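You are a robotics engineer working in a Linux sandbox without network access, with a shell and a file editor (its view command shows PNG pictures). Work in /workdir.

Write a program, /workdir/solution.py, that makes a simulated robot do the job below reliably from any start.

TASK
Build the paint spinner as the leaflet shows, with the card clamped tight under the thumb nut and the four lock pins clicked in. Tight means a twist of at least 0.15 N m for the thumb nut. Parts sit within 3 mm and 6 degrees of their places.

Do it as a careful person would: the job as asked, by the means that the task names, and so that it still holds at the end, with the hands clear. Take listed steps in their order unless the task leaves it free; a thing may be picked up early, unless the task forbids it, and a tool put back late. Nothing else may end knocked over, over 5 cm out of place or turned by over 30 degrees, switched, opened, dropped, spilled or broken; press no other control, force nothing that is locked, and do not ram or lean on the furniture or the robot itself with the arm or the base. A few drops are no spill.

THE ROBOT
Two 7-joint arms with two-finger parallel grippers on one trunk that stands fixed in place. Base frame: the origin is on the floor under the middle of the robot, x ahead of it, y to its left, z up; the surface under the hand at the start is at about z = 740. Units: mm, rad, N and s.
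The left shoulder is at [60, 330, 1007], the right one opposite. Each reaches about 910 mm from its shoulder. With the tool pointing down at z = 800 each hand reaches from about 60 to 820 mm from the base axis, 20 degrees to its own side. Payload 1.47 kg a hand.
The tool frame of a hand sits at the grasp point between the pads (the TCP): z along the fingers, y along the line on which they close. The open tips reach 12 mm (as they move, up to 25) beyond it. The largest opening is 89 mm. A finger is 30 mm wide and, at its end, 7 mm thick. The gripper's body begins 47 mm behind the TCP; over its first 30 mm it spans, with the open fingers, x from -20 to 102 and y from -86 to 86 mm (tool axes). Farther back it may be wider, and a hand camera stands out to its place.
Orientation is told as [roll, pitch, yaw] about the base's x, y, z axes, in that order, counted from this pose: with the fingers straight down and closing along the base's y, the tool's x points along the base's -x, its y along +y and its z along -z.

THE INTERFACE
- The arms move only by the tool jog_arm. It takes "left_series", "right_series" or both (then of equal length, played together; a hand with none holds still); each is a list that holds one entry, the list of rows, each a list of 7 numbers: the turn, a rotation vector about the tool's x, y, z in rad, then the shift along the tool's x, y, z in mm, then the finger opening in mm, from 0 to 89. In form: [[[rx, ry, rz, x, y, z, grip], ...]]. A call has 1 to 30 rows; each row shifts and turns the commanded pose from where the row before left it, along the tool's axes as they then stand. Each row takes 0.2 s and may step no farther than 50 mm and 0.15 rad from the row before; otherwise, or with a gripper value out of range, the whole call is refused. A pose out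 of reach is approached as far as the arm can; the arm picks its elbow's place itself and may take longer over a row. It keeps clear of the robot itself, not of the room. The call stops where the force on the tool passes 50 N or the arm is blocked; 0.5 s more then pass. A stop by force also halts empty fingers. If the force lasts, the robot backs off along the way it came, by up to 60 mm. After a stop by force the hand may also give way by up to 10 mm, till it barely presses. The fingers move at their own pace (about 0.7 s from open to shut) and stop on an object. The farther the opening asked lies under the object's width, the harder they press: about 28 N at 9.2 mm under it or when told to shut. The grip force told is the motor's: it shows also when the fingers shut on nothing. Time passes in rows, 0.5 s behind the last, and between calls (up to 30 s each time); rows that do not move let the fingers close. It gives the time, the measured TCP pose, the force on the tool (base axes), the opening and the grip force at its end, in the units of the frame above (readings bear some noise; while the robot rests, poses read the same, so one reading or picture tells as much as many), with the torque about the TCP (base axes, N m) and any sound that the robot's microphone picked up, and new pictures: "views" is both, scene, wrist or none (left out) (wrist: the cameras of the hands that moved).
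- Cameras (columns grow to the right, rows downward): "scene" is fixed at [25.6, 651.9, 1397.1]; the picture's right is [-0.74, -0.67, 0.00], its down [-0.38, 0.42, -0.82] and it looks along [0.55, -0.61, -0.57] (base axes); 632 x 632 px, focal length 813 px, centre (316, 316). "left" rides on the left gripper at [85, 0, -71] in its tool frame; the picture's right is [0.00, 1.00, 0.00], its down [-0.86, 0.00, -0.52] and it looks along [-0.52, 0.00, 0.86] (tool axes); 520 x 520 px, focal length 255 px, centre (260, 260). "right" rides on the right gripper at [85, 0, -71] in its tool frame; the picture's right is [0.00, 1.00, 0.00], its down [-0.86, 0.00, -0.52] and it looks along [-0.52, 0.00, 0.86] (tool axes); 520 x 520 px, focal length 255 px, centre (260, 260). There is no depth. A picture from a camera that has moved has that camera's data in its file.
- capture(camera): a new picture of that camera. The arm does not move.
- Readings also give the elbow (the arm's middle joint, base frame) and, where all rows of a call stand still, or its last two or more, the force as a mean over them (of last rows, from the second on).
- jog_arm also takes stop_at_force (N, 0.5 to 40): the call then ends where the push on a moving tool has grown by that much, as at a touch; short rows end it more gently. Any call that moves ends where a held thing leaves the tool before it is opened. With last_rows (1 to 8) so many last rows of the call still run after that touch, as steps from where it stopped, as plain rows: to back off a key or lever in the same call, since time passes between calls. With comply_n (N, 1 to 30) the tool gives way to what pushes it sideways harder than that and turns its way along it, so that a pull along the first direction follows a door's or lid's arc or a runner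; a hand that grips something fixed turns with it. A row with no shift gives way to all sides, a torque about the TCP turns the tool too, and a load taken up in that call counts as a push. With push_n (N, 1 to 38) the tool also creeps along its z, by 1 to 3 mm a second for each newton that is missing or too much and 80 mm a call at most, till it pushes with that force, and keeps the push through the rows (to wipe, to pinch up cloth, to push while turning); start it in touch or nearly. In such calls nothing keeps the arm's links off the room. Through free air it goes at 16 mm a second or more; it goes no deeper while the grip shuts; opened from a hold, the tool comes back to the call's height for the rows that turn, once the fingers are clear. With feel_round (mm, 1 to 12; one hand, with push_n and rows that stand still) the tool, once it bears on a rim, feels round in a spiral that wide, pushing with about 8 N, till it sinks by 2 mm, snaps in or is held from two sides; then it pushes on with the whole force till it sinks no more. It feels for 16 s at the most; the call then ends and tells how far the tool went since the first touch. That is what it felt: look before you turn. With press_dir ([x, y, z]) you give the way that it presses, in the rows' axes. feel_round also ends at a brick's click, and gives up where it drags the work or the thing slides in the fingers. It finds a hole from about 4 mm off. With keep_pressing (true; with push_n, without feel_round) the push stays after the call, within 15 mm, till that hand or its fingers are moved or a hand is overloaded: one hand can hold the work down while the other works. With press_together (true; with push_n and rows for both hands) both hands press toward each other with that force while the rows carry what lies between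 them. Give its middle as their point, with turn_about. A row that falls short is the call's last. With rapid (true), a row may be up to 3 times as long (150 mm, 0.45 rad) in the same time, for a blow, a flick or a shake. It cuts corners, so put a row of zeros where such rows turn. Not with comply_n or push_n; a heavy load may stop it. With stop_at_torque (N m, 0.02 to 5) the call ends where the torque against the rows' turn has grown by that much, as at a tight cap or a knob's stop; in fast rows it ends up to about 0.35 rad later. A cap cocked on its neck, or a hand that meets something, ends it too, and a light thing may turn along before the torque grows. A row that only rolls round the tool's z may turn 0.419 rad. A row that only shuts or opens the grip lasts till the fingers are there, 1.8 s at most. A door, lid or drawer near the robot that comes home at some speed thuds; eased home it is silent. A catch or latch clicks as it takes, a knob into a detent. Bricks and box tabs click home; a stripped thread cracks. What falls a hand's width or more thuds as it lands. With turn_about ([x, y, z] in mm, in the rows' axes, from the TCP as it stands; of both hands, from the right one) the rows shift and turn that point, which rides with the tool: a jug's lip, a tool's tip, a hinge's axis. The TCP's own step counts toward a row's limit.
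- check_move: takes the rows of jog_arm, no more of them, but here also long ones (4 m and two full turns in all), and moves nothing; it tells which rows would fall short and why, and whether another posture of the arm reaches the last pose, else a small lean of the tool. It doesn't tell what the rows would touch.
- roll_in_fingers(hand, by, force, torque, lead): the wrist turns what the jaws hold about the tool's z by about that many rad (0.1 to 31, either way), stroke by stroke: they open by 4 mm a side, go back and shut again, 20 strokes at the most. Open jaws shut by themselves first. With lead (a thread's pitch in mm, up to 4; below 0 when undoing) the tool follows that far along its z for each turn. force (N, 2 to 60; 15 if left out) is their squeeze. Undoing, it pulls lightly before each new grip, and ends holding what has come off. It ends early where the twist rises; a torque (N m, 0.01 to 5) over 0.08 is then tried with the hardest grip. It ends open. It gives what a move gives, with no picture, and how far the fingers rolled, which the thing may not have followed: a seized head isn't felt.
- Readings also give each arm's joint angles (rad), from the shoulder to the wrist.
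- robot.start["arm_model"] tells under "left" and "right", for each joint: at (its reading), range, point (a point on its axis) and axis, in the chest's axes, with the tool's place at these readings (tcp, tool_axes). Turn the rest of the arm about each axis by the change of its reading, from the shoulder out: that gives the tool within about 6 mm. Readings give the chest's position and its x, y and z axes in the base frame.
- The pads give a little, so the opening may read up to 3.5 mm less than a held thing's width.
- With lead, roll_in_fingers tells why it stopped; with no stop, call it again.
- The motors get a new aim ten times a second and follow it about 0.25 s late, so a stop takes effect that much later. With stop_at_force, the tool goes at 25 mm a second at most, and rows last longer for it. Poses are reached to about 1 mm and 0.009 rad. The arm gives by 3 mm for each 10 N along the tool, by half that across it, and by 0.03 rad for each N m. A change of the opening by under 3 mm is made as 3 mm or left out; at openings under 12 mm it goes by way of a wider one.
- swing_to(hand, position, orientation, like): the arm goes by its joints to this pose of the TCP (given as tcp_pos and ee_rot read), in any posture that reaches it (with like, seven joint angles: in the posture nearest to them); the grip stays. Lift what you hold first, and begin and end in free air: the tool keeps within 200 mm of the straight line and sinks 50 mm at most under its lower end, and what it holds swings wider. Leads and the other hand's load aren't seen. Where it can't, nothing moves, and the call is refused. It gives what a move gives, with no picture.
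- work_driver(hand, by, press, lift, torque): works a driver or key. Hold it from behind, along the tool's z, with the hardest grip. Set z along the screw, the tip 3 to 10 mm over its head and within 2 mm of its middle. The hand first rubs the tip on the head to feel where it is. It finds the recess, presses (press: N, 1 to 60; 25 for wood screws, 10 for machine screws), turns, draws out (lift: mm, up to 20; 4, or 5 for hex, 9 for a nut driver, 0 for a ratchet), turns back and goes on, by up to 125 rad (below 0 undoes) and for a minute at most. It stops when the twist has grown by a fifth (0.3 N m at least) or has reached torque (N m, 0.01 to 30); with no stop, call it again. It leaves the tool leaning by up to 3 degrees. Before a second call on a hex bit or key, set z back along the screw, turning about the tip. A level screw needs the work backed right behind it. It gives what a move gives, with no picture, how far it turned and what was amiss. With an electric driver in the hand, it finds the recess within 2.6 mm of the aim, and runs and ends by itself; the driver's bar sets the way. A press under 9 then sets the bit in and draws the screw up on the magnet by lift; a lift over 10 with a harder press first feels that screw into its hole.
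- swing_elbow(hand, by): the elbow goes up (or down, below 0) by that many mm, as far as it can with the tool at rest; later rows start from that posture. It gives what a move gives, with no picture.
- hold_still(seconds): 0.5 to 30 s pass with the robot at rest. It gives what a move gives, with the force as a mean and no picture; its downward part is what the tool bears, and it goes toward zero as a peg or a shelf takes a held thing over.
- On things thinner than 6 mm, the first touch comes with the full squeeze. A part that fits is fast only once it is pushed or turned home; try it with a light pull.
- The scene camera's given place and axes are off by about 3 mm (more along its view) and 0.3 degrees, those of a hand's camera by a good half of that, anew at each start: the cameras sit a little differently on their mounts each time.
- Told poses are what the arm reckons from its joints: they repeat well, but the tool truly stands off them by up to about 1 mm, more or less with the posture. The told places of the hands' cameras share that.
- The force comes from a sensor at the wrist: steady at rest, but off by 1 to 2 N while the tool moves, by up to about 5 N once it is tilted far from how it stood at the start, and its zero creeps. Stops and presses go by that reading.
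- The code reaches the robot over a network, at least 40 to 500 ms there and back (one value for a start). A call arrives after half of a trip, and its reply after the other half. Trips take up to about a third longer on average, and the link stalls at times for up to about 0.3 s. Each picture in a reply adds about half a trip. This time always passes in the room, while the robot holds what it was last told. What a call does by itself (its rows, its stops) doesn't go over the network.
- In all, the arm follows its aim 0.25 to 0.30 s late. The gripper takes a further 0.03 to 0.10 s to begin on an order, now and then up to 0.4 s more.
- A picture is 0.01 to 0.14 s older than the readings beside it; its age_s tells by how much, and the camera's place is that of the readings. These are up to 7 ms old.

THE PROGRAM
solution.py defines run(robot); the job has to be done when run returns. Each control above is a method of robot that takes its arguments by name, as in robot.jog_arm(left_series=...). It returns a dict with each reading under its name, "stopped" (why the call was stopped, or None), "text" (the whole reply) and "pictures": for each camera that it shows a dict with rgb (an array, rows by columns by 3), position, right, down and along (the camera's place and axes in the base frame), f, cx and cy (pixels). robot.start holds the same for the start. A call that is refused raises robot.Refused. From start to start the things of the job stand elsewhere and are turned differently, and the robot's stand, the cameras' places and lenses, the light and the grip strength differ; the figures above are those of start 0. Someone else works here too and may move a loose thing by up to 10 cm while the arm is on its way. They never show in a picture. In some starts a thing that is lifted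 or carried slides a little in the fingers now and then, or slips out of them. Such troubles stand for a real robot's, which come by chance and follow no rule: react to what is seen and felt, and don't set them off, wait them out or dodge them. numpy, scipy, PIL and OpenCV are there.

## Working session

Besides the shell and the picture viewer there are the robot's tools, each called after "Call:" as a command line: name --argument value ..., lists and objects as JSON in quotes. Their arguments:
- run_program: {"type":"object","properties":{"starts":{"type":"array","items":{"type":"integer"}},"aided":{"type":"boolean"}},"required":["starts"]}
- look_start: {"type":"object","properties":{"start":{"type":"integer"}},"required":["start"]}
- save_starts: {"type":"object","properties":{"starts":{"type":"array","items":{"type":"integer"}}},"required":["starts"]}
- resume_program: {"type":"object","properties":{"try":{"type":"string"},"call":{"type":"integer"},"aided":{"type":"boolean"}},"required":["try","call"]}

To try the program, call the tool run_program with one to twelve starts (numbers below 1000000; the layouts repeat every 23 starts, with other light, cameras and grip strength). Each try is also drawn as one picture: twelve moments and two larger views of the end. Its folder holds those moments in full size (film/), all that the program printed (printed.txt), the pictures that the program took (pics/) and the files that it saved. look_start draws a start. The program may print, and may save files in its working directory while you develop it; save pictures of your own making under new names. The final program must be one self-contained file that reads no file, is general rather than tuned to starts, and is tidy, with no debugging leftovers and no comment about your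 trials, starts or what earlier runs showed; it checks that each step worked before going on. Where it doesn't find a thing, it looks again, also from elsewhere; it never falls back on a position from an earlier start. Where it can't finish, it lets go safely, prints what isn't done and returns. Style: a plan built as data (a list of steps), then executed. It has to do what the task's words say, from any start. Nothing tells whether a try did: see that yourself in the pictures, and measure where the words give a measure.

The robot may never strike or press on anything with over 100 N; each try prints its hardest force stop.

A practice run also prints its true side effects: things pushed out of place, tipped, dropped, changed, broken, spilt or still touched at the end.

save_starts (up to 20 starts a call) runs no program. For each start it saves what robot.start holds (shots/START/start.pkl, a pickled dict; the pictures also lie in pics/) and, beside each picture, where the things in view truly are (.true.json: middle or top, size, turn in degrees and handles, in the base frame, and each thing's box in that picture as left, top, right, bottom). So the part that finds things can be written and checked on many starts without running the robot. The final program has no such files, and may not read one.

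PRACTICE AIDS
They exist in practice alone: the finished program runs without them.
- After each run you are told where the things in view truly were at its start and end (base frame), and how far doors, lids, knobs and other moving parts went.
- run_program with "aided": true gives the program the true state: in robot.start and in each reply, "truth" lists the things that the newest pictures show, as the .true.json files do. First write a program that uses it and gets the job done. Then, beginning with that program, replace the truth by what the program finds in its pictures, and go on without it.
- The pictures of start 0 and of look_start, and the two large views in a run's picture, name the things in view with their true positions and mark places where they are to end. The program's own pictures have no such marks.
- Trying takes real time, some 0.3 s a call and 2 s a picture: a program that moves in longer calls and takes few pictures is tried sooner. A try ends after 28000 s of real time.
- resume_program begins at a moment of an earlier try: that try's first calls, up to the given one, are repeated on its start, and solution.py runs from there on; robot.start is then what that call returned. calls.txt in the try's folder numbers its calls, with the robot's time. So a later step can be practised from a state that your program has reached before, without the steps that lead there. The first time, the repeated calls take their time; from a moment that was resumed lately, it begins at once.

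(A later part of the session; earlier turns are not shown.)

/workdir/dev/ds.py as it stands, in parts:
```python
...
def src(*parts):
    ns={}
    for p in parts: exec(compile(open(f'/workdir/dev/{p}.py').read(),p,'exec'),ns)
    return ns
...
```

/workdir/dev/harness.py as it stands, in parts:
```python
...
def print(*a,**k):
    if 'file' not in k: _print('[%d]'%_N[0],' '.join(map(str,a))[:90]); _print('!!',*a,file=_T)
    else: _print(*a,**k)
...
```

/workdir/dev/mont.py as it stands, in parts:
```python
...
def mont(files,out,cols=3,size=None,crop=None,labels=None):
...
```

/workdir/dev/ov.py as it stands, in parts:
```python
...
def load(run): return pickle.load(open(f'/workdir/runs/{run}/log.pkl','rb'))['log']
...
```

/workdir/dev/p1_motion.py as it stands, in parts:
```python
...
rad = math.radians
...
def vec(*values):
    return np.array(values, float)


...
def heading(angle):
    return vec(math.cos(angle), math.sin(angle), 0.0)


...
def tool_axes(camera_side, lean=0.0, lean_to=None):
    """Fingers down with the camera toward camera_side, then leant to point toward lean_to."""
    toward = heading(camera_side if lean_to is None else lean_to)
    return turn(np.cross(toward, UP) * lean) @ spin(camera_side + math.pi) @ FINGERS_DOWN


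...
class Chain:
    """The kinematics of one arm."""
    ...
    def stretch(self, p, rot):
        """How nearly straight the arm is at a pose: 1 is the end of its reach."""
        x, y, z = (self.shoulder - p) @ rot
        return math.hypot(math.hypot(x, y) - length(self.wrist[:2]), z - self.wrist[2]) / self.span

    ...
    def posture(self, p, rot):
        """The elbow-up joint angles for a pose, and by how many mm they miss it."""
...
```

```bash
cd /workdir; cat dev/p4_vision.py; tail -5 solution.py; grep -n "^FIRST" solution.py | cut -c1-60
```

```text
# ---------------------------------------------------------------- seeing

def colour_masks(rgb):
    """Sorts the pixels by their colour relative to the table top's."""
    smooth = cv2.GaussianBlur(rgb, (0, 0), 0.7) + 8
    r, g, b = smooth[:430:2, ::2].reshape(-1, 3).T
    pink = (r > 1.24 * g) & (r < 1.9 * g) & (b > 1.02 * g) & (b < r) & (r > 80)
    table = (np.median(np.c_[r, g, b][pink], axis=0) if pink.sum() > 300
             else vec(187, 133, 156))
    red, light, blue = np.moveaxis(np.log(smooth / table), 2, 0)
    red, blue = red - light, blue - light
    neutral = (red > -0.7) & (red < -0.18) & (blue > -0.25) & (blue < 0.25)
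    return {
        "table": (np.abs(red - 0.04) < 0.2) & (np.abs(blue) < 0.16) & (light > -1.2),
        "teal": (red < -0.75) & (blue < 0.25) & (blue > -0.45),
        "yellow": (blue < -0.72) & (red > -0.5) & (red < 0.35),
        "wood": (blue < -0.22) & (blue > -1.1) & (red > -0.32) & (red < 0.4),
        "blue": (blue > 0.3) & (blue - red > 0.65),
        "red": (red > 0.42) & (red - blue > 0.42),
        "grey": neutral,
        "pale": neutral & (light > -0.75),
        "white": neutral & (light > -0.3),
        "black": (red < -0.1) & (red > -0.7) & (np.abs(blue - 0.1) < 0.33) & (light < -0.6),
        "dark": light < -0.9,
    }


class View:
    """One picture with its camera's place; hidden marks what grippers cover."""

    def __init__(self, picture, eye, axes):
        self.rgb = np.asarray(picture["rgb"], np.float32)
        self.f, self.centre = picture["f"], vec(picture["cx"], picture["cy"]) - 0.5
        self.eye, self.axes = eye, axes
        self.masks = colour_masks(self.rgb)
        self.hidden = np.zeros(self.rgb.shape[:2], bool)

    def pixels(self, points):
        local = (points - self.eye) @ self.axes.T
        return self.centre + self.f * local[..., :2] / np.maximum(local[..., 2:], 8.0)

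    def depth(self, points):
        return (points - self.eye) @ self.axes[2]

    def on_level(self, pixels, z):
        """Where the rays through the pixels meet a level plane."""
        rays = ((pixels - self.centre) / self.f) @ self.axes[:2] + self.axes[2]
        return self.eye + rays * (z - self.eye[2]) / np.minimum(rays[..., 2:], -0.02)

    def draw(self, things, grow=0, scale=1):
        mask = np.zeros(np.multiply(self.hidden.shape, scale), np.uint8)
        for thing in things:
            corners = thing.corners()
            ahead = self.depth(corners) > 8
            pixels = np.round(16 * ((self.pixels(corners) + 0.5) * scale - 0.5)).astype(np.int32)
            for solid in thing.shape.solids:
                if ahead[solid].sum() > 2:
                    cv2.fillConvexPoly(mask, cv2.convexHull(pixels[solid][ahead[solid]]), 1, shift=4)
        if grow:
            mask = cv2.dilate(mask, np.ones((2 * grow + 1,) * 2, np.uint8))
        return mask > 0

    def behind(self, things, grow=2):
        """The same view with these things counted as hiding what lies behind them."""
        view = copy.copy(self)
        view.hidden = self.hidden | self.draw([thing.whole() for thing in things], grow)
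        return view

    @staticmethod
    def sample(image, pixels, outside=0.0):
        grid = pixels.astype(np.float32)
        return cv2.remap(image.astype(np.float32, copy=False), grid[..., 0], grid[..., 1],
                         cv2.INTER_LINEAR, borderValue=outside)

    def outline(self, thing):
        """Points on the thing's visible silhouette, with its outward normals in the picture."""
        corners = thing.corners()
        pixels = self.pixels(corners).astype(np.float32)
        starts, ends = [], []
        for solid in thing.shape.solids:
            hull = solid.start + cv2.convexHull(pixels[solid], returnPoints=False).ravel()
            starts += [*hull]
            ends += [*hull[1:], hull[0]]
        sides = pixels[ends] - pixels[starts]
        sizes = np.linalg.norm(sides, axis=1) + 1e-6
        counts = np.clip(np.round(sizes / 2.5), sizes > 0.7, 60).astype(int)
        side = np.repeat(np.arange(len(sizes)), counts)
        share = (np.arange(len(side)) - (np.cumsum(counts) - counts)[side] + 0.5) / counts[side]
        points = corners[starts][side] + share[:, None] * (corners[ends] - corners[starts])[side]
        normals = (sides[:, ::-1] * (1, -1) / sizes[:, None])[side]
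        if not len(points):
            return points, normals
        at = self.pixels(points)
        covered = self.sample(self.draw([thing], scale=3), 3 * (at + 0.8 * normals)[None] + 1, 1.0)
        keep = (covered[0] < 0.3) & (self.sample(self.hidden, at[None], 1.0)[0] < 0.3)
        return points[keep], normals[keep]

    def edges(self, points, normals, colour, reach):
        """How many pixels along each normal the colour really ends; NaN where it doesn't."""
        steps = np.arange(-reach - 3, reach + 4)
        at = self.pixels(points)
        line = at[:, None] + steps[None, :, None] * normals[:, None]
        inside = self.sample(self.masks[colour], line)
        blocked = self.sample(self.hidden, line, 1.0) > 0.3
        count = len(steps) - 5
        drop = sum(inside[:, i:i + count] - inside[:, 5 - i:5 - i + count] for i in range(3)) / 3
        drop[blocked[:, :count] | blocked[:, 5:]] = 0
        offsets = steps[:count] + 2.5
        best = np.argmax(np.where(drop > 0.55, drop - 0.4 * np.abs(offsets) / reach, -1), axis=1)
        found = drop[np.arange(len(at)), best] > 0.55
        shift = offsets[best]
        fine = np.arange(-2.5, 2.6, 0.5)
        for _ in range(2):
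            line = at[:, None] + (shift[:, None] + fine)[..., None] * normals[:, None]
            shades = self.sample(self.rgb, line)
            inner, outer = shades[:, :2].mean(axis=1), shades[:, -2:].mean(axis=1)
            contrast = inner - outer
            share = (((shades[:, 1:-1] - outer[:, None]) * contrast[:, None]).sum(axis=2) /
                     ((contrast ** 2).sum(axis=1)[:, None] + 30))
            shift = shift + np.clip(4.5 * (np.clip(share, -0.1, 1.1).mean(axis=1) - 0.5), -1, 1)
        return np.where(found, shift, np.nan)


ON_LEVEL = (30, 30, 0, 0, 0, 0.5)


def fit(views, guess, freedom=ON_LEVEL, reaches=(6, 4, 2, 2), frame=np.eye(3)):
    """Moves a thing till its silhouette lies on its colour's edges in the views.

    freedom tells how far it may be off: along the frame's axes in mm and about them in rad.
    """
    thing, moved = guess.at(guess.p), np.zeros(6)
    ways = np.kron(np.eye(2), frame) * freedom
    if not guess.shape.period:
        ways[3:] -= np.outer(guess.rot[:, 2], guess.rot[:, 2] @ ways[3:])
    for reach in reaches:
        rows, misses, expected = [], [], 0
        for view in views:
            points, normals = view.outline(thing)
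            if not len(points):
                continue
            expected += len(points)
            miss = view.edges(points, normals, thing.shape.colour, reach)
            slope = np.stack([((view.pixels(points + 0.1 * axis) - view.pixels(points)) *
                               normals).sum(axis=1) / 0.1 for axis in np.eye(3)], axis=1)
            rows.append(np.c_[slope, np.cross(points - thing.p, slope)][~np.isnan(miss)])
            misses.append(miss[~np.isnan(miss)])
        if sum(map(len, misses)) < 6:
            return guess.at(guess.p)
        near = np.maximum(1.0, 0.7 * np.linalg.norm(np.vstack(rows)[:, :3], axis=1))
        rows, misses = np.vstack(rows) @ ways, np.concatenate(misses)
        step = np.zeros(6)
        for width in np.geomspace(reach / 2, reach / 6, 4):
            weight = 1 / (1 + ((misses - rows @ step) / width) ** 2)
            step = np.linalg.solve(rows.T @ (rows * weight[:, None]) + 2 * np.eye(6),
                                   rows.T @ (misses * weight) - 2 * moved)
        moved += step
        thing = thing.at(thing.p + ways[:3] @ step, turn(ways[3:] @ step) @ thing.rot)
        thing.quality = float((np.abs(misses - rows @ step) < near).sum()) / max(expected, 16)
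    return thing


def slide_onto(view, guess, reach):
    """The level shift and the yaw at which the silhouette covers most of its colour."""
    own, table = view.masks[guess.shape.colour], view.masks["table"]
    votes = np.where(view.hidden, -0.1, 1.25 * own - 0.75 * table - 0.25).astype(np.float32)
    votes = np.pad(votes, 2 * reach, constant_values=-0.1)
    wide = copy.copy(view)
    wide.centre, wide.hidden = view.centre + reach, np.pad(view.hidden, reach)
    period = guess.shape.period
    best, most = guess, -np.inf
    for yaw in np.arange(0, period, rad(20 if guess.shape.radius < 20 else 10)) if period else [0]:
        thing = guess.at(guess.p, spin(wrap(yaw, period or 1.0)) @ guess.rot)
        mask = wide.draw([thing]).astype(np.uint8)
        x, y, w, h = cv2.boundingRect(mask)
        if w == 0:
            continue
        scores = cv2.matchTemplate(votes[y:y + h + 2 * reach, x:x + w + 2 * reach],
                                   mask[y:y + h, x:x + w].astype(np.float32), cv2.TM_CCORR)
        _, score, _, where = cv2.minMaxLoc(scores)
        if score > most:
            middle = thing.p + UP * thing.shape.middle
            there = view.on_level(view.pixels(middle) + where - reach, middle[2])
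            best, most = thing.at(thing.p + there - middle), score
    return best


def shown(view, thing):
    """Which part of the thing's silhouette has its colour; none if the table shows through it."""
    mask = cv2.erode(view.draw([thing]).astype(np.uint8), np.ones((2, 2), np.uint8)) > 0
    seen = mask & ~view.hidden
    if (seen & view.masks["table"]).sum() >= 0.3 * seen.sum():
        return 0.0
    pixels = view.pixels(thing.corners())
    framed = np.mean(((pixels > 0) & (pixels < len(mask))).all(axis=1))
    return framed * (seen & view.masks[thing.shape.colour]).sum() / mask.sum()


def is_gone(view, thing):
    """Whether the table shows where a thing should be."""
    pixels = view.pixels(thing.corners())
    if (view.sample(view.hidden, pixels[None], 1.0) < 0.5).mean() < 0.6:
        return False
    around = view.draw([thing], grow=3) & ~view.hidden
    seen = view.draw([thing]) & around
    return (view.masks["table"][seen].sum() > 0.7 * seen.sum() > 10 and
            view.masks[thing.shape.colour][around].sum() < 0.2 * seen.sum())


def search(view, kind, level, where, others=()):
    """The things of a kind that stand at that level, best first; where(points) says where to look."""
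    shape = SHAPES[kind]
    middle = level + shape.middle
    free = view.masks[shape.colour] & ~view.behind(others, grow=1).hidden
    free = cv2.morphologyEx(free.astype(np.uint8), cv2.MORPH_OPEN, np.ones((3, 3), np.uint8))
    found = []
    for _ in range(10):
        count, labels, stats, centres = cv2.connectedComponentsWithStats(free)
        places = view.on_level(centres, middle)
        sizes = stats[:, cv2.CC_STAT_AREA] * where(places)
        blob = 1 + int(np.argmax(np.r_[sizes[1:], 0.5]))
        if blob == count:
            break
        guess = Thing(kind, vec(*places[blob, :2], level))
        drawn = view.draw([guess]).sum()
        if 0.08 * drawn < sizes[blob] < 8 * drawn:
            reach = int(4 + 0.8 * shape.radius * view.f / view.depth(guess.p))
            if shape.radius > 20:
                guess = slide_onto(view, guess, reach)
            thing = fit([view], slide_onto(view, guess, min(reach, 20)), reaches=(4, 3, 2, 2))
            part = shown(view, thing)
            if thing.quality > 0.4 and part > 0.3 and where(thing.p):
                thing.quality *= part
                found.append(thing)
                before = free.sum()
                free[view.draw([thing], grow=2)] = 0
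                if free.sum() < before - 0.2 * sizes[blob]:
                    continue
        free[labels == blob] = 0
    return sorted(found, key=lambda thing: -thing.quality)


def boss_yaw(view, base):
    """Which way the base's square boss is turned, from the edges on and round its top."""
    ticks = np.arange(-27.0, 27.1, 0.5)
    xs, ys = np.meshgrid(ticks, ticks)
    pixels = view.pixels(np.dstack([xs, ys, np.full_like(xs, 34.0)]) + base.p)
    spindle = Thing("spindle", base.p, shape=Shape("pale", [SPINDLE]))
    clear = view.sample(view.behind([spindle], grow=4).hidden, pixels, 1.0) == 0
    grey = cv2.GaussianBlur(view.sample(view.rgb.mean(axis=2), pixels), (0, 0), 1.5)
    along_y, along_x = np.gradient(grey)
    slopes = (along_x + 1j * along_y)[clear & (np.hypot(xs, ys) < 27) & (np.hypot(xs, ys) > 13)]
    return float(np.angle((slopes ** 4 / (np.abs(slopes) ** 2 + 1e-6)).sum())) / 4


def table_extent(views):
    """The least and the greatest x and y of the table top, as far as the views show it."""
    xs, ys = np.arange(150.0, 1150, 5), np.arange(-900.0, 900, 5)
    grid = np.dstack([*np.meshgrid(xs, ys), np.full((len(ys), len(xs)), TABLE)])
    seen, pink = np.zeros((2, *grid.shape[:2]))
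    for view in views:
        pixels = view.pixels(grid)
        clear = (view.sample(view.hidden, pixels, 1.0) < 0.1) & (view.depth(grid) > 50)
        seen += clear
        pink += clear * view.sample(view.masks["table"], pixels)
    top = cv2.morphologyEx((pink > 0.6 * seen).astype(np.uint8), cv2.MORPH_OPEN, np.ones((5, 5)))
    along, across = xs[top.sum(axis=0) > 70], ys[top.sum(axis=1) > 40]
    if not len(along) or not len(across):
        raise Trouble("the table is not to be seen")
    return vec(along[0], across[0]), vec(along[-1], across[-1])


def find_leaflet(views, where):
    """The leaflet, from the front edge of the largest pale patch on the table."""
    best = None
    for view in views:
        rows, columns = np.indices(view.hidden.shape)
        places = view.on_level(np.dstack([columns, rows]), TABLE)
        pale = (view.masks["pale"] & ~view.hidden & where(places)).astype(np.uint8)
        pale = cv2.morphologyEx(pale, cv2.MORPH_CLOSE, np.ones((3, 3), np.uint8))
        count, labels = cv2.connectedComponents(cv2.erode(pale, np.ones((5, 5), np.uint8)))
        for patch in (places[labels == label] for label in range(1, count)):
            front = patch[patch[:, 0] < patch[:, 0].min() + 45]
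            if np.ptp(front[:, 1]) < 150:
                continue
            for y in (front[:, 1].min() + 210, front[:, 1].max() - 210):
                thing = fit(views, Thing("leaflet", vec(front[:, 0].min() + 100, y, TABLE)),
                            (60, 60, 0, 0, 0, 0.1), (24, 16, 8, 4, 3))
                if best is None or thing.quality > best.quality:
                    best = thing
    return best if best and best.quality > 0.15 else None
        if F>40 or r['stopped']: break
    _print('\n'.join(out))
    both(-F/3,-G/3); hand.set_grip(24); hand.load=None; both(-40,-40) if False else (hand.shift(40*UP),o.shift(40*UP)); hand.look(); _print(_TRUTH['pin'])
    raise SystemExit
Worker.lower_in=_lower
1716:FIRST,LAST,STATE=10,10,'eJzNl2tUFEcWgIe3gGeNBpSNRjEaxRd
```

Call:
resume_program --try "023_start3" --call 442 --aided true

```text
start 3: the program ran to its end; ended at 613 s after 70 calls; force stops 0; side effects: none; picture: runs/025_start3/film.png
truly, at the start (base frame, mm): spinner base middle [607.0, 115.0, 768.0], turned -11.0 degrees; drip tub middle [703.0, 304.0, 755.0], turned 2.0 degrees; thrust bearing middle [575.0, 447.0, 745.0], turned 50.0 degrees; spinner platter middle [499.0, 383.0, 757.0], turned 90.0 degrees; spin card middle [475.0, -138.0, 759.0], turned -118.0 degrees; splash collar middle [658.0, -142.0, 759.0], turned -32.0 degrees; thumb nut middle [526.0, -66.0, 747.0], turned -161.0 degrees; lock pin middle [383.0, 213.0, 747.0], turned 134.0 degrees; lock pin middle [368.0, -270.0, 747.0], turned 7.0 degrees; lock pin middle [708.0, 107.0, 747.0], turned -7.0 degrees; lock pin middle [393.0, 87.0, 747.0], turned -147.0 degrees; platter rest middle [455.0, 225.0, 749.0], turned -90.0 degrees; card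 rest middle [475.0, -138.0, 749.0], turned -118.0 degrees; pin holder middle [455.0, 50.0, 748.0], turned -90.0 degrees
truly, at the end (base frame, mm): spinner base middle [559.0, 51.0, 768.0], turned 0.0 degrees; drip tub middle [559.0, 51.0, 777.0], turned 0.0 degrees; spinner platter middle [559.0, 51.0, 801.0], turned 39.0 degrees; spin card middle [559.0, 50.0, 802.0], turned -151.0 degrees; splash collar middle [560.0, 51.0, 806.0], turned 0.0 degrees; thumb nut middle [559.0, 51.0, 810.0], turned 123.0 degrees; lock pin middle [383.0, 213.0, 747.0], turned 134.0 degrees; lock pin middle [368.0, -270.0, 747.0], turned 7.0 degrees; lock pin middle [708.0, 107.0, 747.0], turned -7.0 degrees; lock pin middle [618.0, 108.0, 801.0], turned -48.0 degrees; pin holder middle [455.0, 50.0, 748.0], turned -90.0 degrees; card rest middle [475.0, -141.0, 749.0], turned -117.0 degrees; platter rest middle [455.0, 225.0, 749.0], turned -90.0 degrees; spinner leaflet middle [895.0, -32.0, 873.0], turned -85.0 degrees
h11.2 F[0.3 0.  0.3] w14.0 | h-0.6 G2.0 | pin z808.0 t0 collar t0 []
h9.5 F[0.3 0.2 0.3] w14.0 | h-0.5 G2.0 | pin z807.0 t0 collar t0 []
h8.7 F[0.2 0.2 2. ] w14.0 | h-0.6 G2.3 | pin z806.0 t0 collar t0 []
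h8.2 F[-0.3  0.3  3.3] w14.0 | h-0.6 G2.3 | pin z806.0 t0 collar t0 []
h8.0 F[-1.   0.6  5.1] w14.0 | h-0.6 G4.4 | pin z805.0 t0 collar t0 []
h7.9 F[-2.2  0.8  7.4] w14.0 | h-0.6 G6.3 | pin z805.0 t0 collar t0 []
h7.8 F[-1.9  0.2  8.4] w14.0 | h-0.6 G6.9 | pin z805.0 t0 collar t0 []
h7.8 F[-0.9  0.1  9.1] w14.0 | h-0.6 G9.4 | pin z805.0 t0 collar t0 []
h7.7 F[-1.7  0.5 10.8] w14.0 | h-0.6 G10.9 | pin z805.0 t0 collar t0 []
h6.9 F[-1.4  0.6 11.1] w14.0 | h-0.6 G12.1 | pin z804.0 t0 collar t0 []
h6.7 F[-1.8  0.7 12.2] w14.0 | h-0.6 G12.2 | pin z804.0 t0 collar t0 []
h5.9 F[-2.8  1.3 14.1] w14.0 | h-0.6 G13.7 | pin z803.0 t0 collar t0 []
h5.7 F[-3.3  1.4 15.3] w14.0 | h-0.6 G13.7 | pin z803.0 t0 collar t0 []
h5.5 F[-4.   1.7 16.8] w14.0 | h-0.6 G15.6 | pin z803.0 t0 collar t0 []
h5.4 F[-4.7  1.8 18.4] w14.0 | h-0.4 G17.3 | pin z803.0 t0 collar t0 []
h5.0 F[-5.4  1.9 19.9] w14.0 | h-0.5 G19.2 | pin z802.0 t1 collar t0 []
h4.5 F[-4.7  2.5 21. ] w14.0 | h-0.5 G20.9 | pin z802.0 t1 collar t0 []
h4.2 F[-5.1  2.8 22.2] w14.0 | h-0.5 G22.4 | pin z802.0 t2 collar t0 []
h3.9 F[-5.1  2.7 22.5] w14.0 | h-0.5 G24.2 | pin z801.0 t2 collar t0 []
h2.6 F[-4.8  3.5 22.7] w14.0 | h-0.5 G24.3 | pin z801.0 t6 collar t0 []
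h2.3 F[-4.1  3.3 23. ] w14.0 | h-0.5 G24.2 | pin z801.0 t8 collar t0 []
h1.5 F[-4.   4.3 24.6] w14.0 | h-0.5 G24.1 | pin z801.0 t9 collar t0 []
[{'name': 'lock pin', 'centre': [383.0, 213.0, 747.0], 'size': [14.0, 14.0, 22.0], 'yaw': 134.0, 'tilt': 90, 'foot_top_z': [740.0, 754.0]}, {'name': 'lock pin', 'centre': [368.0, -270.0, 747.0], 'size': [14.0, 14.0, 22.0], 'yaw': 7.0, 'tilt': 90, 'foot_top_z': [740.0, 754.0]}, {'name': 'lock pin', 'centre': [708.0, 107.0, 747.0], 'size': [14.0, 14.0, 22.0], 'yaw': -7.0, 'tilt': 90, 'foot_top_z': [740.0, 754.0]}, {'name': 'lock pin', 'centre': [618.0, 108.0, 801.0], 'size': [14.0, 14.0, 22.0], 'yaw': -48.0, 'tilt': 6, 'foot_top_z': [789.0, 813.0]}]
calls 512 time 613.3
```

```bash
cd /workdir; ls runs/025_start3/pics | tail -20; cat dev/mont.py; cat dev/ov.py; tail -60 runs/025_start3/trace.txt | cut -c1-200
```

```text
554_right.json
554_right.png
555_left.json
555_left.png
555_right.json
555_right.png
556_left.json
556_left.png
556_right.json
556_right.png
557_left.json
557_left.png
557_right.json
557_right.png
558_left.json
558_left.png
558_right.json
558_right.png
563_left.json
563_left.png
import sys
from PIL import Image, ImageDraw
def mont(files,out,cols=3,size=None,crop=None,labels=None):
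    ims=[]
    for f in files:
        im=Image.open(f).convert('RGB') if isinstance(f,str) else Image.fromarray(f)
        if crop: im=im.crop(crop)
        if size: im=im.resize((size,int(size*im.size[1]/im.size[0])),Image.LANCZOS)
        ims.append(im)
    w=max(i.size[0] for i in ims); h=max(i.size[1] for i in ims)
    rows=(len(ims)+cols-1)//cols
    W=Image.new('RGB',(w*min(cols,len(ims)),h*rows))
    for i,im in enumerate(ims):
        W.paste(im,((i%cols)*w,(i//cols)*h))
        t=labels[i] if labels else (files[i].split('/')[-1] if isinstance(files[i],str) else str(i))
        ImageDraw.Draw(W).text(((i%cols)*w+3,(i//cols)*h+3),t,fill=(255,255,0),stroke_width=1,stroke_fill=(0,0,0))
    W.save(out)
if __name__=='__main__':
    mont(sys.argv[3:],'/workdir/tmp/a.png',int(sys.argv[1]),int(sys.argv[2]) or None)
#!/usr/bin/env python3
"""ov.py RUN cols size look[:fit|:full] ...  -> tmp/a.png"""
import sys,zlib,glob; sys.path.insert(0,'/workdir/dev')
from ds import *
from mont import mont
from PIL import Image
ns=src('p1_motion','p3_shapes','p4_vision'); globals().update(ns)
def load(run): return pickle.load(open(f'/workdir/runs/{run}/log.pkl','rb'))['log']
def picfile(run,e):
    fs=sorted(glob.glob(f'/workdir/runs/{run}/pics/*_{e["side"]}.png'),key=lambda f:int(f.split('/')[-1].split('_')[0]))
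    L=[l for l in load(run) if l['side']==e['side']]
    k=[l['call'] for l in L].index(e['call'])
    return fs[len(fs)-len(L)+k]
def getview(run,e,hid=None):
    rgb=np.array(Image.open(picfile(run,e)).convert('RGB'))
    v=View(dict(rgb=rgb,f=e['f'],cx=e['centre'][0]+.5,cy=e['centre'][1]+.5),e['eye'],e['axes'])
    if hid is not None: v.hidden=np.unpackbits(np.frombuffer(zlib.decompress(hid),np.uint8))[:520*520].reshape(520,520)>0
    else: v.hidden[435:]=True; v=v.behind([gripper_at(*e['hand'],True)],3)
    return v
def un(d): t=Thing(d[0],d[1],d[2]); t.quality=d[3]; return t
if __name__=='__main__':
    run=sys.argv[1]; cols,size=int(sys.argv[2]),int(sys.argv[3]); ims=[];lab=[]
    for a in sys.argv[4:]:
        if '/' in a: run,a=a.split('/')
        L=load(run); k,_,f=a.partition(':'); e=L[int(k)]
        if f=='full' or not e['fits']:
            ims.append(cv2.resize(getview(run,e).rgb.astype(np.uint8),(size,size),interpolation=cv2.INTER_AREA)); lab.append(a); continue
        for t,g,hid,by in ([e['fits'][int(f)]] if f else e['fits']):
            ims.append(overlay(ns,getview(run,e,hid),[un(t)],size,pad=25)); lab.append(f'{k} {by} {t[0]} {t[3]:.2f}')
    mont(ims,'/workdir/tmp/a.png',cols,labels=lab)
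     fit <genexpr> pin p[614.92 107.05 816.53] moved [ 0.08  0.17 -0.  ] turned 0.0 tilt 90.0 q0.64 err [-0.1 -0.9  0.2] tilt0 dyaw -90.4
     fit <genexpr> pin p[614.84 106.88 816.53] moved [0. 0. 0.] turned 0.0 tilt 90.0 q0.00 err [-0.2 -1.1  0.2] tilt0 dyaw -90.5
     fit follow_spinner collar p[558.16  50.35 787.  ] moved [0.13 0.52 0.  ] turned 0.1 tilt 0.0 q0.76 err [ 0.2 -0.7  0.4] tilt0 dyaw 0.0
   475 568s l stand_pin>_lower>shift p[618.  110.  853.9] w14.0 F[ 0.2 -0.3  0.4] T[0.03 0.05 0.  ] 
   476 573s r stand_pin>_lower>travel p[499.3 -10.8 876.3] w0.0 F[ 0.4 -0.5 -0.8] T[ 0.07  0.02 -0.02] 
   477 574s r stand_pin>_lower>travel p[498.6 -10.6 862.6] w0.0 F[-0.3  0.  -0.5] T[ 0.02 -0.07 -0.02] 
  look #6 call 479 right q[ 0.41  0.36  0.24  1.9  -0.12  0.89  3.07]
   480 576s r stand_pin>_lower>settle p[497.3 -11.1 823.5] w0.0 F[ 0.3 -0.1 -0.3] T[ 0.02  0.02 -0.02] 
   482 580s r stand_pin>_lower>shift p[497.2 -11.2 820.2] w0.0 F[ 0.  -0.1  0.1] T[ 0.03  0.   -0.02] stopped in row 10 (right hand): F; 
   483 581s l stand_pin>_lower>settle p[618.4 110.1 836.5] w14.0 F[ 0.3 -0.5  0.2] T[0.07 0.07 0.  ] 
   485 583s l stand_pin>_lower>both p[618.3 110.2 835.2] w14.0 F[ 0.4 -0.4  0.5] T[0.05 0.08 0.  ] 
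   485 583s r stand_pin>_lower>both p[497.5 -11.1 820.1] w0.0 F[-0.1 -0.3  1.6] T[ 0.02  0.01 -0.02] 
   486 584s l stand_pin>_lower>both p[618.4 110.1 833.5] w14.0 F[ 0.4 -0.2  0.5] T[ 0.05  0.11 -0.01] 
   486 584s r stand_pin>_lower>both p[497.5 -11.1 820.2] w0.0 F[0.8 0.2 1.6] T[ 0.01  0.01 -0.03] 
   487 586s l stand_pin>_lower>both p[618.4 110.  832.7] w14.0 F[ 0.3 -0.2  2.2] T[0.03 0.12 0.  ] 
   487 586s r stand_pin>_lower>both p[497.5 -11.1 820.1] w0.0 F[0.8 0.2 1.9] T[ 0.01  0.02 -0.03] 
   488 587s l stand_pin>_lower>both p[618.4 110.  832.2] w14.0 F[-0.2 -0.1  3.5] T[ 0.04  0.11 -0.01] 
   488 587s r stand_pin>_lower>both p[497.5 -11.1 820.1] w0.0 F[0.9 0.3 1.9] T[ 0.02  0.   -0.03] 
   489 588s l stand_pin>_lower>both p[618.5 110.  832. ] w14.0 F[-0.9  0.2  5.3] T[ 0.05  0.14 -0.01] 
   489 588s r stand_pin>_lower>both p[497.5 -11.1 820.1] w0.0 F[-0.1 -0.5  4. ] T[ 0.    0.02 -0.05] 
   490 589s l stand_pin>_lower>both p[618.6 110.  831.9] w14.0 F[-2.1  0.4  7.6] T[ 0.08  0.16 -0.02] 
   490 589s r stand_pin>_lower>both p[497.5 -11.  820.1] w0.0 F[-0.8 -1.   5.9] T[-0.04  0.04 -0.06] 
   491 590s l stand_pin>_lower>both p[618.7 110.  831.8] w14.0 F[-1.8 -0.2  8.6] T[ 0.01  0.18 -0.01] 
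   491 590s r stand_pin>_lower>both p[497.4 -11.  820.1] w0.0 F[ 0.2 -0.6  6.5] T[-0.02  0.   -0.06] 
   492 591s l stand_pin>_lower>both p[618.7 110.  831.8] w14.0 F[-0.8 -0.3  9.3] T[ 0.07  0.13 -0.01] 
   492 591s r stand_pin>_lower>both p[497.5 -10.9 820.1] w0.0 F[-2.4 -1.   9. ] T[-0.04  0.06 -0.06] 
   493 592s l stand_pin>_lower>both p[618.9 109.9 831.7] w14.0 F[-1.6  0.1 11. ] T[ 0.05  0.18 -0.01] 
   493 592s r stand_pin>_lower>both p[497.5 -10.9 820.1] w0.0 F[-1.4 -1.8 10.5] T[-0.07  0.07 -0.04] 
   494 593s l stand_pin>_lower>both p[619.  109.9 830.9] w14.0 F[-1.3  0.2 11.3] T[ 0.02  0.17 -0.01] 
   494 593s r stand_pin>_lower>both p[497.5 -10.9 820.1] w0.0 F[-2.1 -1.1 11.7] T[-0.07  0.09 -0.07] 
   495 594s l stand_pin>_lower>both p[619.1 109.9 830.7] w14.0 F[-1.7  0.3 12.4] T[ 0.04  0.21 -0.01] 
   495 594s r stand_pin>_lower>both p[497.6 -10.9 820.1] w0.0 F[-1.9 -1.2 11.8] T[-0.05  0.1  -0.08] 
   496 595s l stand_pin>_lower>both p[619.1 109.5 829.9] w14.0 F[-2.7  0.9 14.3] T[ 0.01  0.25 -0.02] 
   496 595s r stand_pin>_lower>both p[497.6 -10.8 820.1] w0.0 F[-2.6 -1.7 13.3] T[-0.06  0.12 -0.08] 
   497 596s l stand_pin>_lower>both p[619.2 109.4 829.7] w14.0 F[-3.2  1.  15.5] T[ 0.02  0.29 -0.02] 
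   497 596s r stand_pin>_lower>both p[497.7 -10.8 820.1] w0.0 F[-2.4 -1.5 13.3] T[-0.08  0.12 -0.09] 
   498 597s l stand_pin>_lower>both p[619.4 109.4 829.5] w14.0 F[-3.9  1.3 17. ] T[ 0.01  0.3  -0.03] 
   498 597s r stand_pin>_lower>both p[497.7 -10.8 820.1] w0.0 F[-3.4 -2.2 15.2] T[-0.1   0.13 -0.08] 
   499 598s l stand_pin>_lower>both p[619.7 109.8 829.4] w14.0 F[-4.6  1.4 18.6] T[ 0.04  0.34 -0.02] 
   499 598s r stand_pin>_lower>both p[497.6 -10.6 820.3] w0.0 F[-4.  -2.8 16.9] T[-0.11  0.17 -0.1 ] 
   500 600s l stand_pin>_lower>both p[619.9 109.7 829. ] w14.0 F[-5.3  1.5 20.1] T[ 0.05  0.36 -0.03] 
   500 600s r stand_pin>_lower>both p[497.6 -10.6 820.2] w0.0 F[-4.8 -3.6 18.8] T[-0.1   0.17 -0.12] 
   501 601s l stand_pin>_lower>both p[620.  109.7 828.5] w14.0 F[-4.6  2.1 21.2] T[ 0.04  0.33 -0.02] 
   501 601s r stand_pin>_lower>both p[497.7 -10.6 820.2] w0.0 F[-5.6 -4.1 20.5] T[-0.13  0.21 -0.11] 
   502 602s l stand_pin>_lower>both p[620.1 109.7 828.2] w14.0 F[-5.   2.4 22.4] T[ 0.02  0.34 -0.03] 
   502 602s r stand_pin>_lower>both p[497.7 -10.6 820.2] w0.0 F[-6.2 -4.8 22. ] T[-0.15  0.23 -0.1 ] 
   503 603s l stand_pin>_lower>both p[620.4 109.9 827.9] w14.0 F[-5.   2.3 22.7] T[ 0.05  0.35 -0.03] 
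   503 603s r stand_pin>_lower>both p[497.7 -10.5 820.2] w0.0 F[-7.2 -5.5 23.8] T[-0.15  0.22 -0.13] 
   504 604s l stand_pin>_lower>both p[621.1 110.7 826.6] w14.0 F[-4.7  3.1 22.9] T[ 0.02  0.31 -0.03] 
   504 604s r stand_pin>_lower>both p[497.8 -10.5 820.2] w0.0 F[-7.1 -5.6 23.9] T[-0.13  0.23 -0.12] 
   505 605s l stand_pin>_lower>both p[621.5 111.1 826.3] w14.0 F[-4.   2.9 23.2] T[ 0.04  0.31 -0.03] 
   505 605s r stand_pin>_lower>both p[497.8 -10.5 820.2] w0.0 F[-7.1 -5.5 23.8] T[-0.14  0.22 -0.1 ] 
   506 606s l stand_pin>_lower>both p[622.  111.3 825.5] w14.0 F[-3.9  3.9 24.8] T[ 0.09  0.33 -0.04] 
   506 606s r stand_pin>_lower>both p[497.9 -10.5 820.2] w0.0 F[-6.8 -5.4 23.7] T[-0.15  0.23 -0.12] 
   507 609s l stand_pin>_lower>both p[622.  111.3 825.5] w14.0 F[ 1.2  1.7 13.3] T[ 0.1   0.11 -0.01] 
   507 609s r stand_pin>_lower>both p[498.  -10.5 820.3] w0.0 F[-1.9 -1.5 11.6] T[-0.04  0.13 -0.07] 
   508 610s l stand_pin>_lower>set_grip p[622.5 111.7 825. ] w23.6 F[ 0.3 -0.2  0.6] T[0.03 0.07 0.  ] 
   509 611s l stand_pin>_lower>shift p[617.6 110.3 856.5] w23.6 F[ 0.5 -0.4  0.1] T[0.05 0.1  0.  ] 
   510 612s r stand_pin>_lower>shift p[497.  -11.6 853.2] w0.0 F[ 0.2  0.1 -0.7] T[ 0.    0.01 -0.03] 
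  look #7 call 512 left q[ 0.81  0.61 -0.54  1.61  0.35  1.02  0.95]
```

View /workdir/runs/025_start3/film.png

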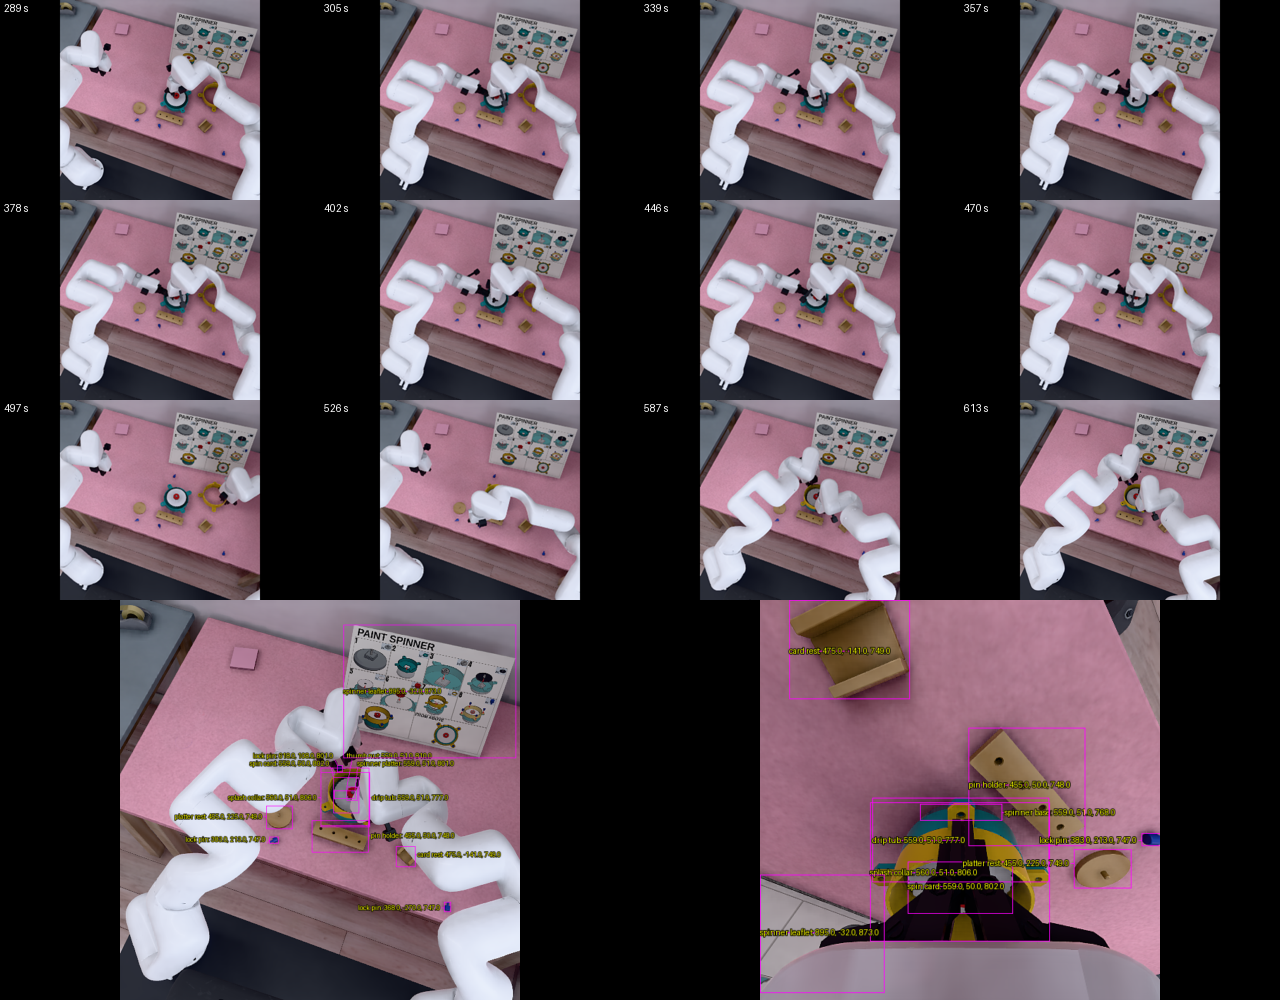

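```bash
cd /workdir; P=runs/025_start3/pics; ls $P | grep left.png | tail -30 | tr '\n' ' '; python3 -c "
import sys; sys.path.insert(0,'dev')
from mont import mont
P='runs/025_start3/pics/'
import glob
fs=sorted(glob.glob(P+'*_left.png'))
mont([fs[-23],fs[-19],fs[-10],fs[-5],fs[-2],fs[-1]],'tmp/a.png',3,420,crop=(200,230,320,350))
"; python3 -c "
from PIL import Image
im=Image.open('/workdir/start0/pics/000_scene.png'); print(im.size)"; ls tmp
```

```text
507_left.png 510_left.png 521_left.png 524_left.png 535_left.png 536_left.png 537_left.png 538_left.png 540_left.png 541_left.png 542_left.png 543_left.png 544_left.png 545_left.png 546_left.png 547_left.png 548_left.png 549_left.png 550_left.png 551_left.png 552_left.png 553_left.png 554_left.png 555_left.png 556_left.png 557_left.png 558_left.png 563_left.png (632, 632)
a.png
b.png
ba.pkl
ba2.pkl
leaf.png
scene_0.png
scene_1.png
z.py
z2.py
z3.py
```

View /workdir/tmp/a.png

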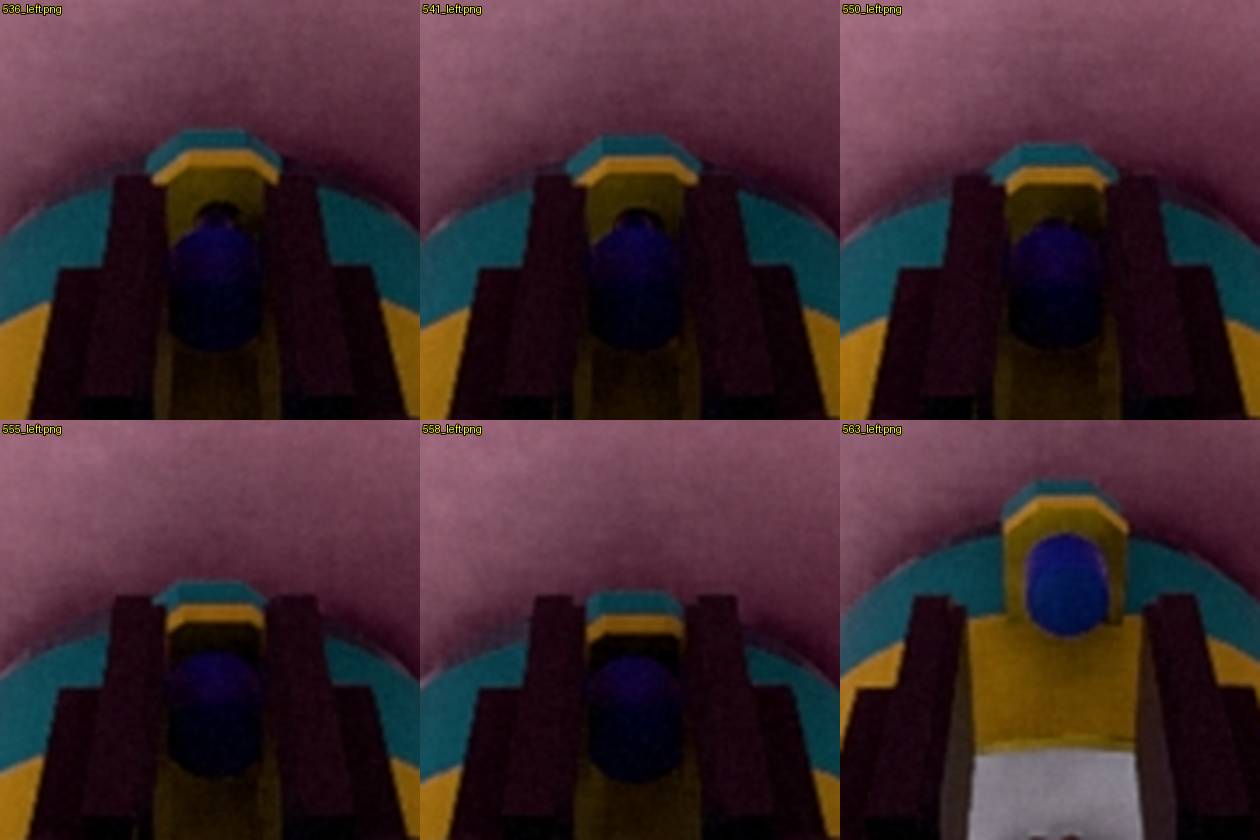

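```bash
cd /workdir; cat dev/ds.py | head -30; cat > tmp/z.py <<'E'
import sys; sys.path.insert(0,'/workdir/dev')
from ds import *
ns=src('p1_motion'); globals().update(ns)
for st in (3,0,8):
  s=pickle.load(open(f'/workdir/shots/{st}/start.pkl','rb'))
  for side,o in (('left',1),('right',-1)):
    c=Chain(s['arm_model'][side],np.array(s['chest position']),s['chest axes'])
    if st==3: print(side,c.low,c.high)
    for site in ((560,50),(560,-50),(640,0),(500,0)):
        out=[]
        for az in (45,90,135,180,0):
            a=rad(az)*o; p=vec(*site,823)+86*heading(a)
            q,m=c.posture(p,tool_axes(a)); out.append('%d: q7 %.2f st %.2f'%(az,q[6],c.stretch(p,tool_axes(a))))
        print(st,side,site,' | '.join(out))
E
python3 tmp/z.py
```

```text
import pickle,glob,sys,os
import numpy as np
np.set_printoptions(precision=2,suppress=True,linewidth=170)
NAMES={'spinner base':'base','drip tub':'tub','thrust bearing':'bearing','spinner platter':'platter','spin card':'card','thumb nut':'nut','splash collar':'collar','lock pin':'pin','pin holder':'pin holder','platter rest':'platter rest','card rest':'card rest'}
def logs(pat='016_start*'):
    for d in sorted(glob.glob('/workdir/runs/'+pat),key=lambda s:(s.split('_')[0],int(s.split('start')[-1]))):
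        yield os.path.basename(d),pickle.load(open(d+'/log.pkl','rb'))
def src(*parts):
    ns={}
    for p in parts: exec(compile(open(f'/workdir/dev/{p}.py').read(),p,'exec'),ns)
    return ns
def overlay(ns,view,things,zoom=4,pad=14,reach=3,gamma=0.7):
    cv2=ns['cv2']; uv=np.vstack([view.pixels(t.corners()) for t in things]); n=len(view.rgb)
    x0,y0=np.clip(uv.min(0)-pad,0,n-20).astype(int); x1,y1=np.clip(uv.max(0)+pad,20,n).astype(int)
    if zoom>20: zoom=zoom/max(x1-x0,y1-y0)
    im=view.rgb.copy(); im[view.hidden]=im[view.hidden]*0.75+(0,0,40); im=(255*(np.clip(im[y0:y1,x0:x1],0,255)/255)**gamma).astype(np.uint8)
    im=cv2.resize(im,None,fx=zoom,fy=zoom,interpolation=cv2.INTER_CUBIC)
    for t in things:
        P,N=view.outline(t)
        if not len(P): continue
        m=view.edges(P,N,t.shape.colour,reach); a=view.pixels(P)
        for p,nn,d in zip(a,N,m):
            q=((p+0.5-(x0,y0))*zoom-0.5)
            cv2.circle(im,tuple(np.round(q).astype(int)),1,(255,0,0) if np.isnan(d) else (0,255,0),-1)
            if not np.isnan(d): cv2.line(im,tuple(np.round(q).astype(int)),tuple(np.round(q+nn*d*zoom*3).astype(int)),(0,0,0),1)
    return im
left [-3.05 -2.02 -3.05 -0.05 -3.05 -1.66 -3.05] [3.05 2.06 3.05 3.16 3.05 3.11 3.05]
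3 left (560, 50) 45: q7 1.16 st 0.82 | 90: q7 1.94 st 0.72 | 135: q7 2.82 st 0.65 | 180: q7 -2.55 st 0.66 | 0: q7 0.45 st 0.89
3 left (560, -50) 45: q7 1.30 st 0.88 | 90: q7 2.10 st 0.78 | 135: q7 2.98 st 0.73 | 180: q7 -2.40 st 0.76 | 0: q7 0.58 st 0.96
3 left (640, 0) 45: q7 1.18 st 0.96 | 90: q7 1.97 st 0.86 | 135: q7 2.83 st 0.79 | 180: q7 -2.55 st 0.80 | 0: q7 0.46 st 1.03
3 left (500, 0) 45: q7 1.28 st 0.77 | 90: q7 2.08 st 0.67 | 135: q7 2.97 st 0.61 | 180: q7 -2.39 st 0.64 | 0: q7 0.56 st 0.85
right [-3.05 -2.02 -3.05 -0.05 -3.05 -1.66 -3.05] [3.05 2.06 3.05 3.16 3.05 3.11 3.05]
3 right (560, 50) 45: q7 1.30 st 0.88 | 90: q7 2.10 st 0.78 | 135: q7 2.98 st 0.73 | 180: q7 -2.40 st 0.76 | 0: q7 0.57 st 0.96
3 right (560, -50) 45: q7 1.16 st 0.82 | 90: q7 1.94 st 0.72 | 135: q7 2.82 st 0.65 | 180: q7 -2.55 st 0.66 | 0: q7 0.45 st 0.89
3 right (640, 0) 45: q7 1.18 st 0.96 | 90: q7 1.97 st 0.86 | 135: q7 2.83 st 0.79 | 180: q7 -2.55 st 0.80 | 0: q7 0.46 st 1.03
3 right (500, 0) 45: q7 1.28 st 0.77 | 90: q7 2.08 st 0.67 | 135: q7 2.97 st 0.61 | 180: q7 -2.39 st 0.64 | 0: q7 0.56 st 0.85
0 left (560, 50) 45: q7 1.16 st 0.82 | 90: q7 1.94 st 0.72 | 135: q7 2.82 st 0.65 | 180: q7 -2.55 st 0.66 | 0: q7 0.45 st 0.89
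0 left (560, -50) 45: q7 1.30 st 0.88 | 90: q7 2.10 st 0.78 | 135: q7 2.98 st 0.73 | 180: q7 -2.40 st 0.76 | 0: q7 0.58 st 0.96
0 left (640, 0) 45: q7 1.18 st 0.96 | 90: q7 1.97 st 0.86 | 135: q7 2.83 st 0.79 | 180: q7 -2.55 st 0.80 | 0: q7 0.46 st 1.03
0 left (500, 0) 45: q7 1.28 st 0.77 | 90: q7 2.08 st 0.67 | 135: q7 2.97 st 0.61 | 180: q7 -2.39 st 0.64 | 0: q7 0.56 st 0.85
0 right (560, 50) 45: q7 1.30 st 0.88 | 90: q7 2.10 st 0.78 | 135: q7 2.98 st 0.73 | 180: q7 -2.40 st 0.76 | 0: q7 0.58 st 0.96
0 right (560, -50) 45: q7 1.16 st 0.82 | 90: q7 1.94 st 0.72 | 135: q7 2.82 st 0.65 | 180: q7 -2.55 st 0.66 | 0: q7 0.45 st 0.89
0 right (640, 0) 45: q7 1.18 st 0.96 | 90: q7 1.97 st 0.86 | 135: q7 2.83 st 0.79 | 180: q7 -2.55 st 0.80 | 0: q7 0.46 st 1.03
0 right (500, 0) 45: q7 1.28 st 0.77 | 90: q7 2.08 st 0.67 | 135: q7 2.97 st 0.61 | 180: q7 -2.39 st 0.64 | 0: q7 0.56 st 0.85
8 left (560, 50) 45: q7 1.16 st 0.82 | 90: q7 1.94 st 0.72 | 135: q7 2.82 st 0.65 | 180: q7 -2.55 st 0.66 | 0: q7 0.45 st 0.89
8 left (560, -50) 45: q7 1.30 st 0.88 | 90: q7 2.10 st 0.78 | 135: q7 2.98 st 0.73 | 180: q7 -2.40 st 0.76 | 0: q7 0.58 st 0.96
8 left (640, 0) 45: q7 1.18 st 0.96 | 90: q7 1.97 st 0.86 | 135: q7 2.83 st 0.79 | 180: q7 -2.55 st 0.80 | 0: q7 0.46 st 1.03
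8 left (500, 0) 45: q7 1.28 st 0.77 | 90: q7 2.08 st 0.67 | 135: q7 2.97 st 0.61 | 180: q7 -2.39 st 0.64 | 0: q7 0.56 st 0.85
8 right (560, 50) 45: q7 1.30 st 0.88 | 90: q7 2.10 st 0.78 | 135: q7 2.98 st 0.73 | 180: q7 -2.40 st 0.76 | 0: q7 0.58 st 0.96
8 right (560, -50) 45: q7 1.16 st 0.82 | 90: q7 1.94 st 0.72 | 135: q7 2.82 st 0.65 | 180: q7 -2.55 st 0.66 | 0: q7 0.45 st 0.89
8 right (640, 0) 45: q7 1.18 st 0.96 | 90: q7 1.97 st 0.86 | 135: q7 2.83 st 0.79 | 180: q7 -2.55 st 0.80 | 0: q7 0.46 st 1.03
8 right (500, 0) 45: q7 1.28 st 0.77 | 90: q7 2.08 st 0.67 | 135: q7 2.97 st 0.61 | 180: q7 -2.39 st 0.64 | 0: q7 0.56 st 0.85
```

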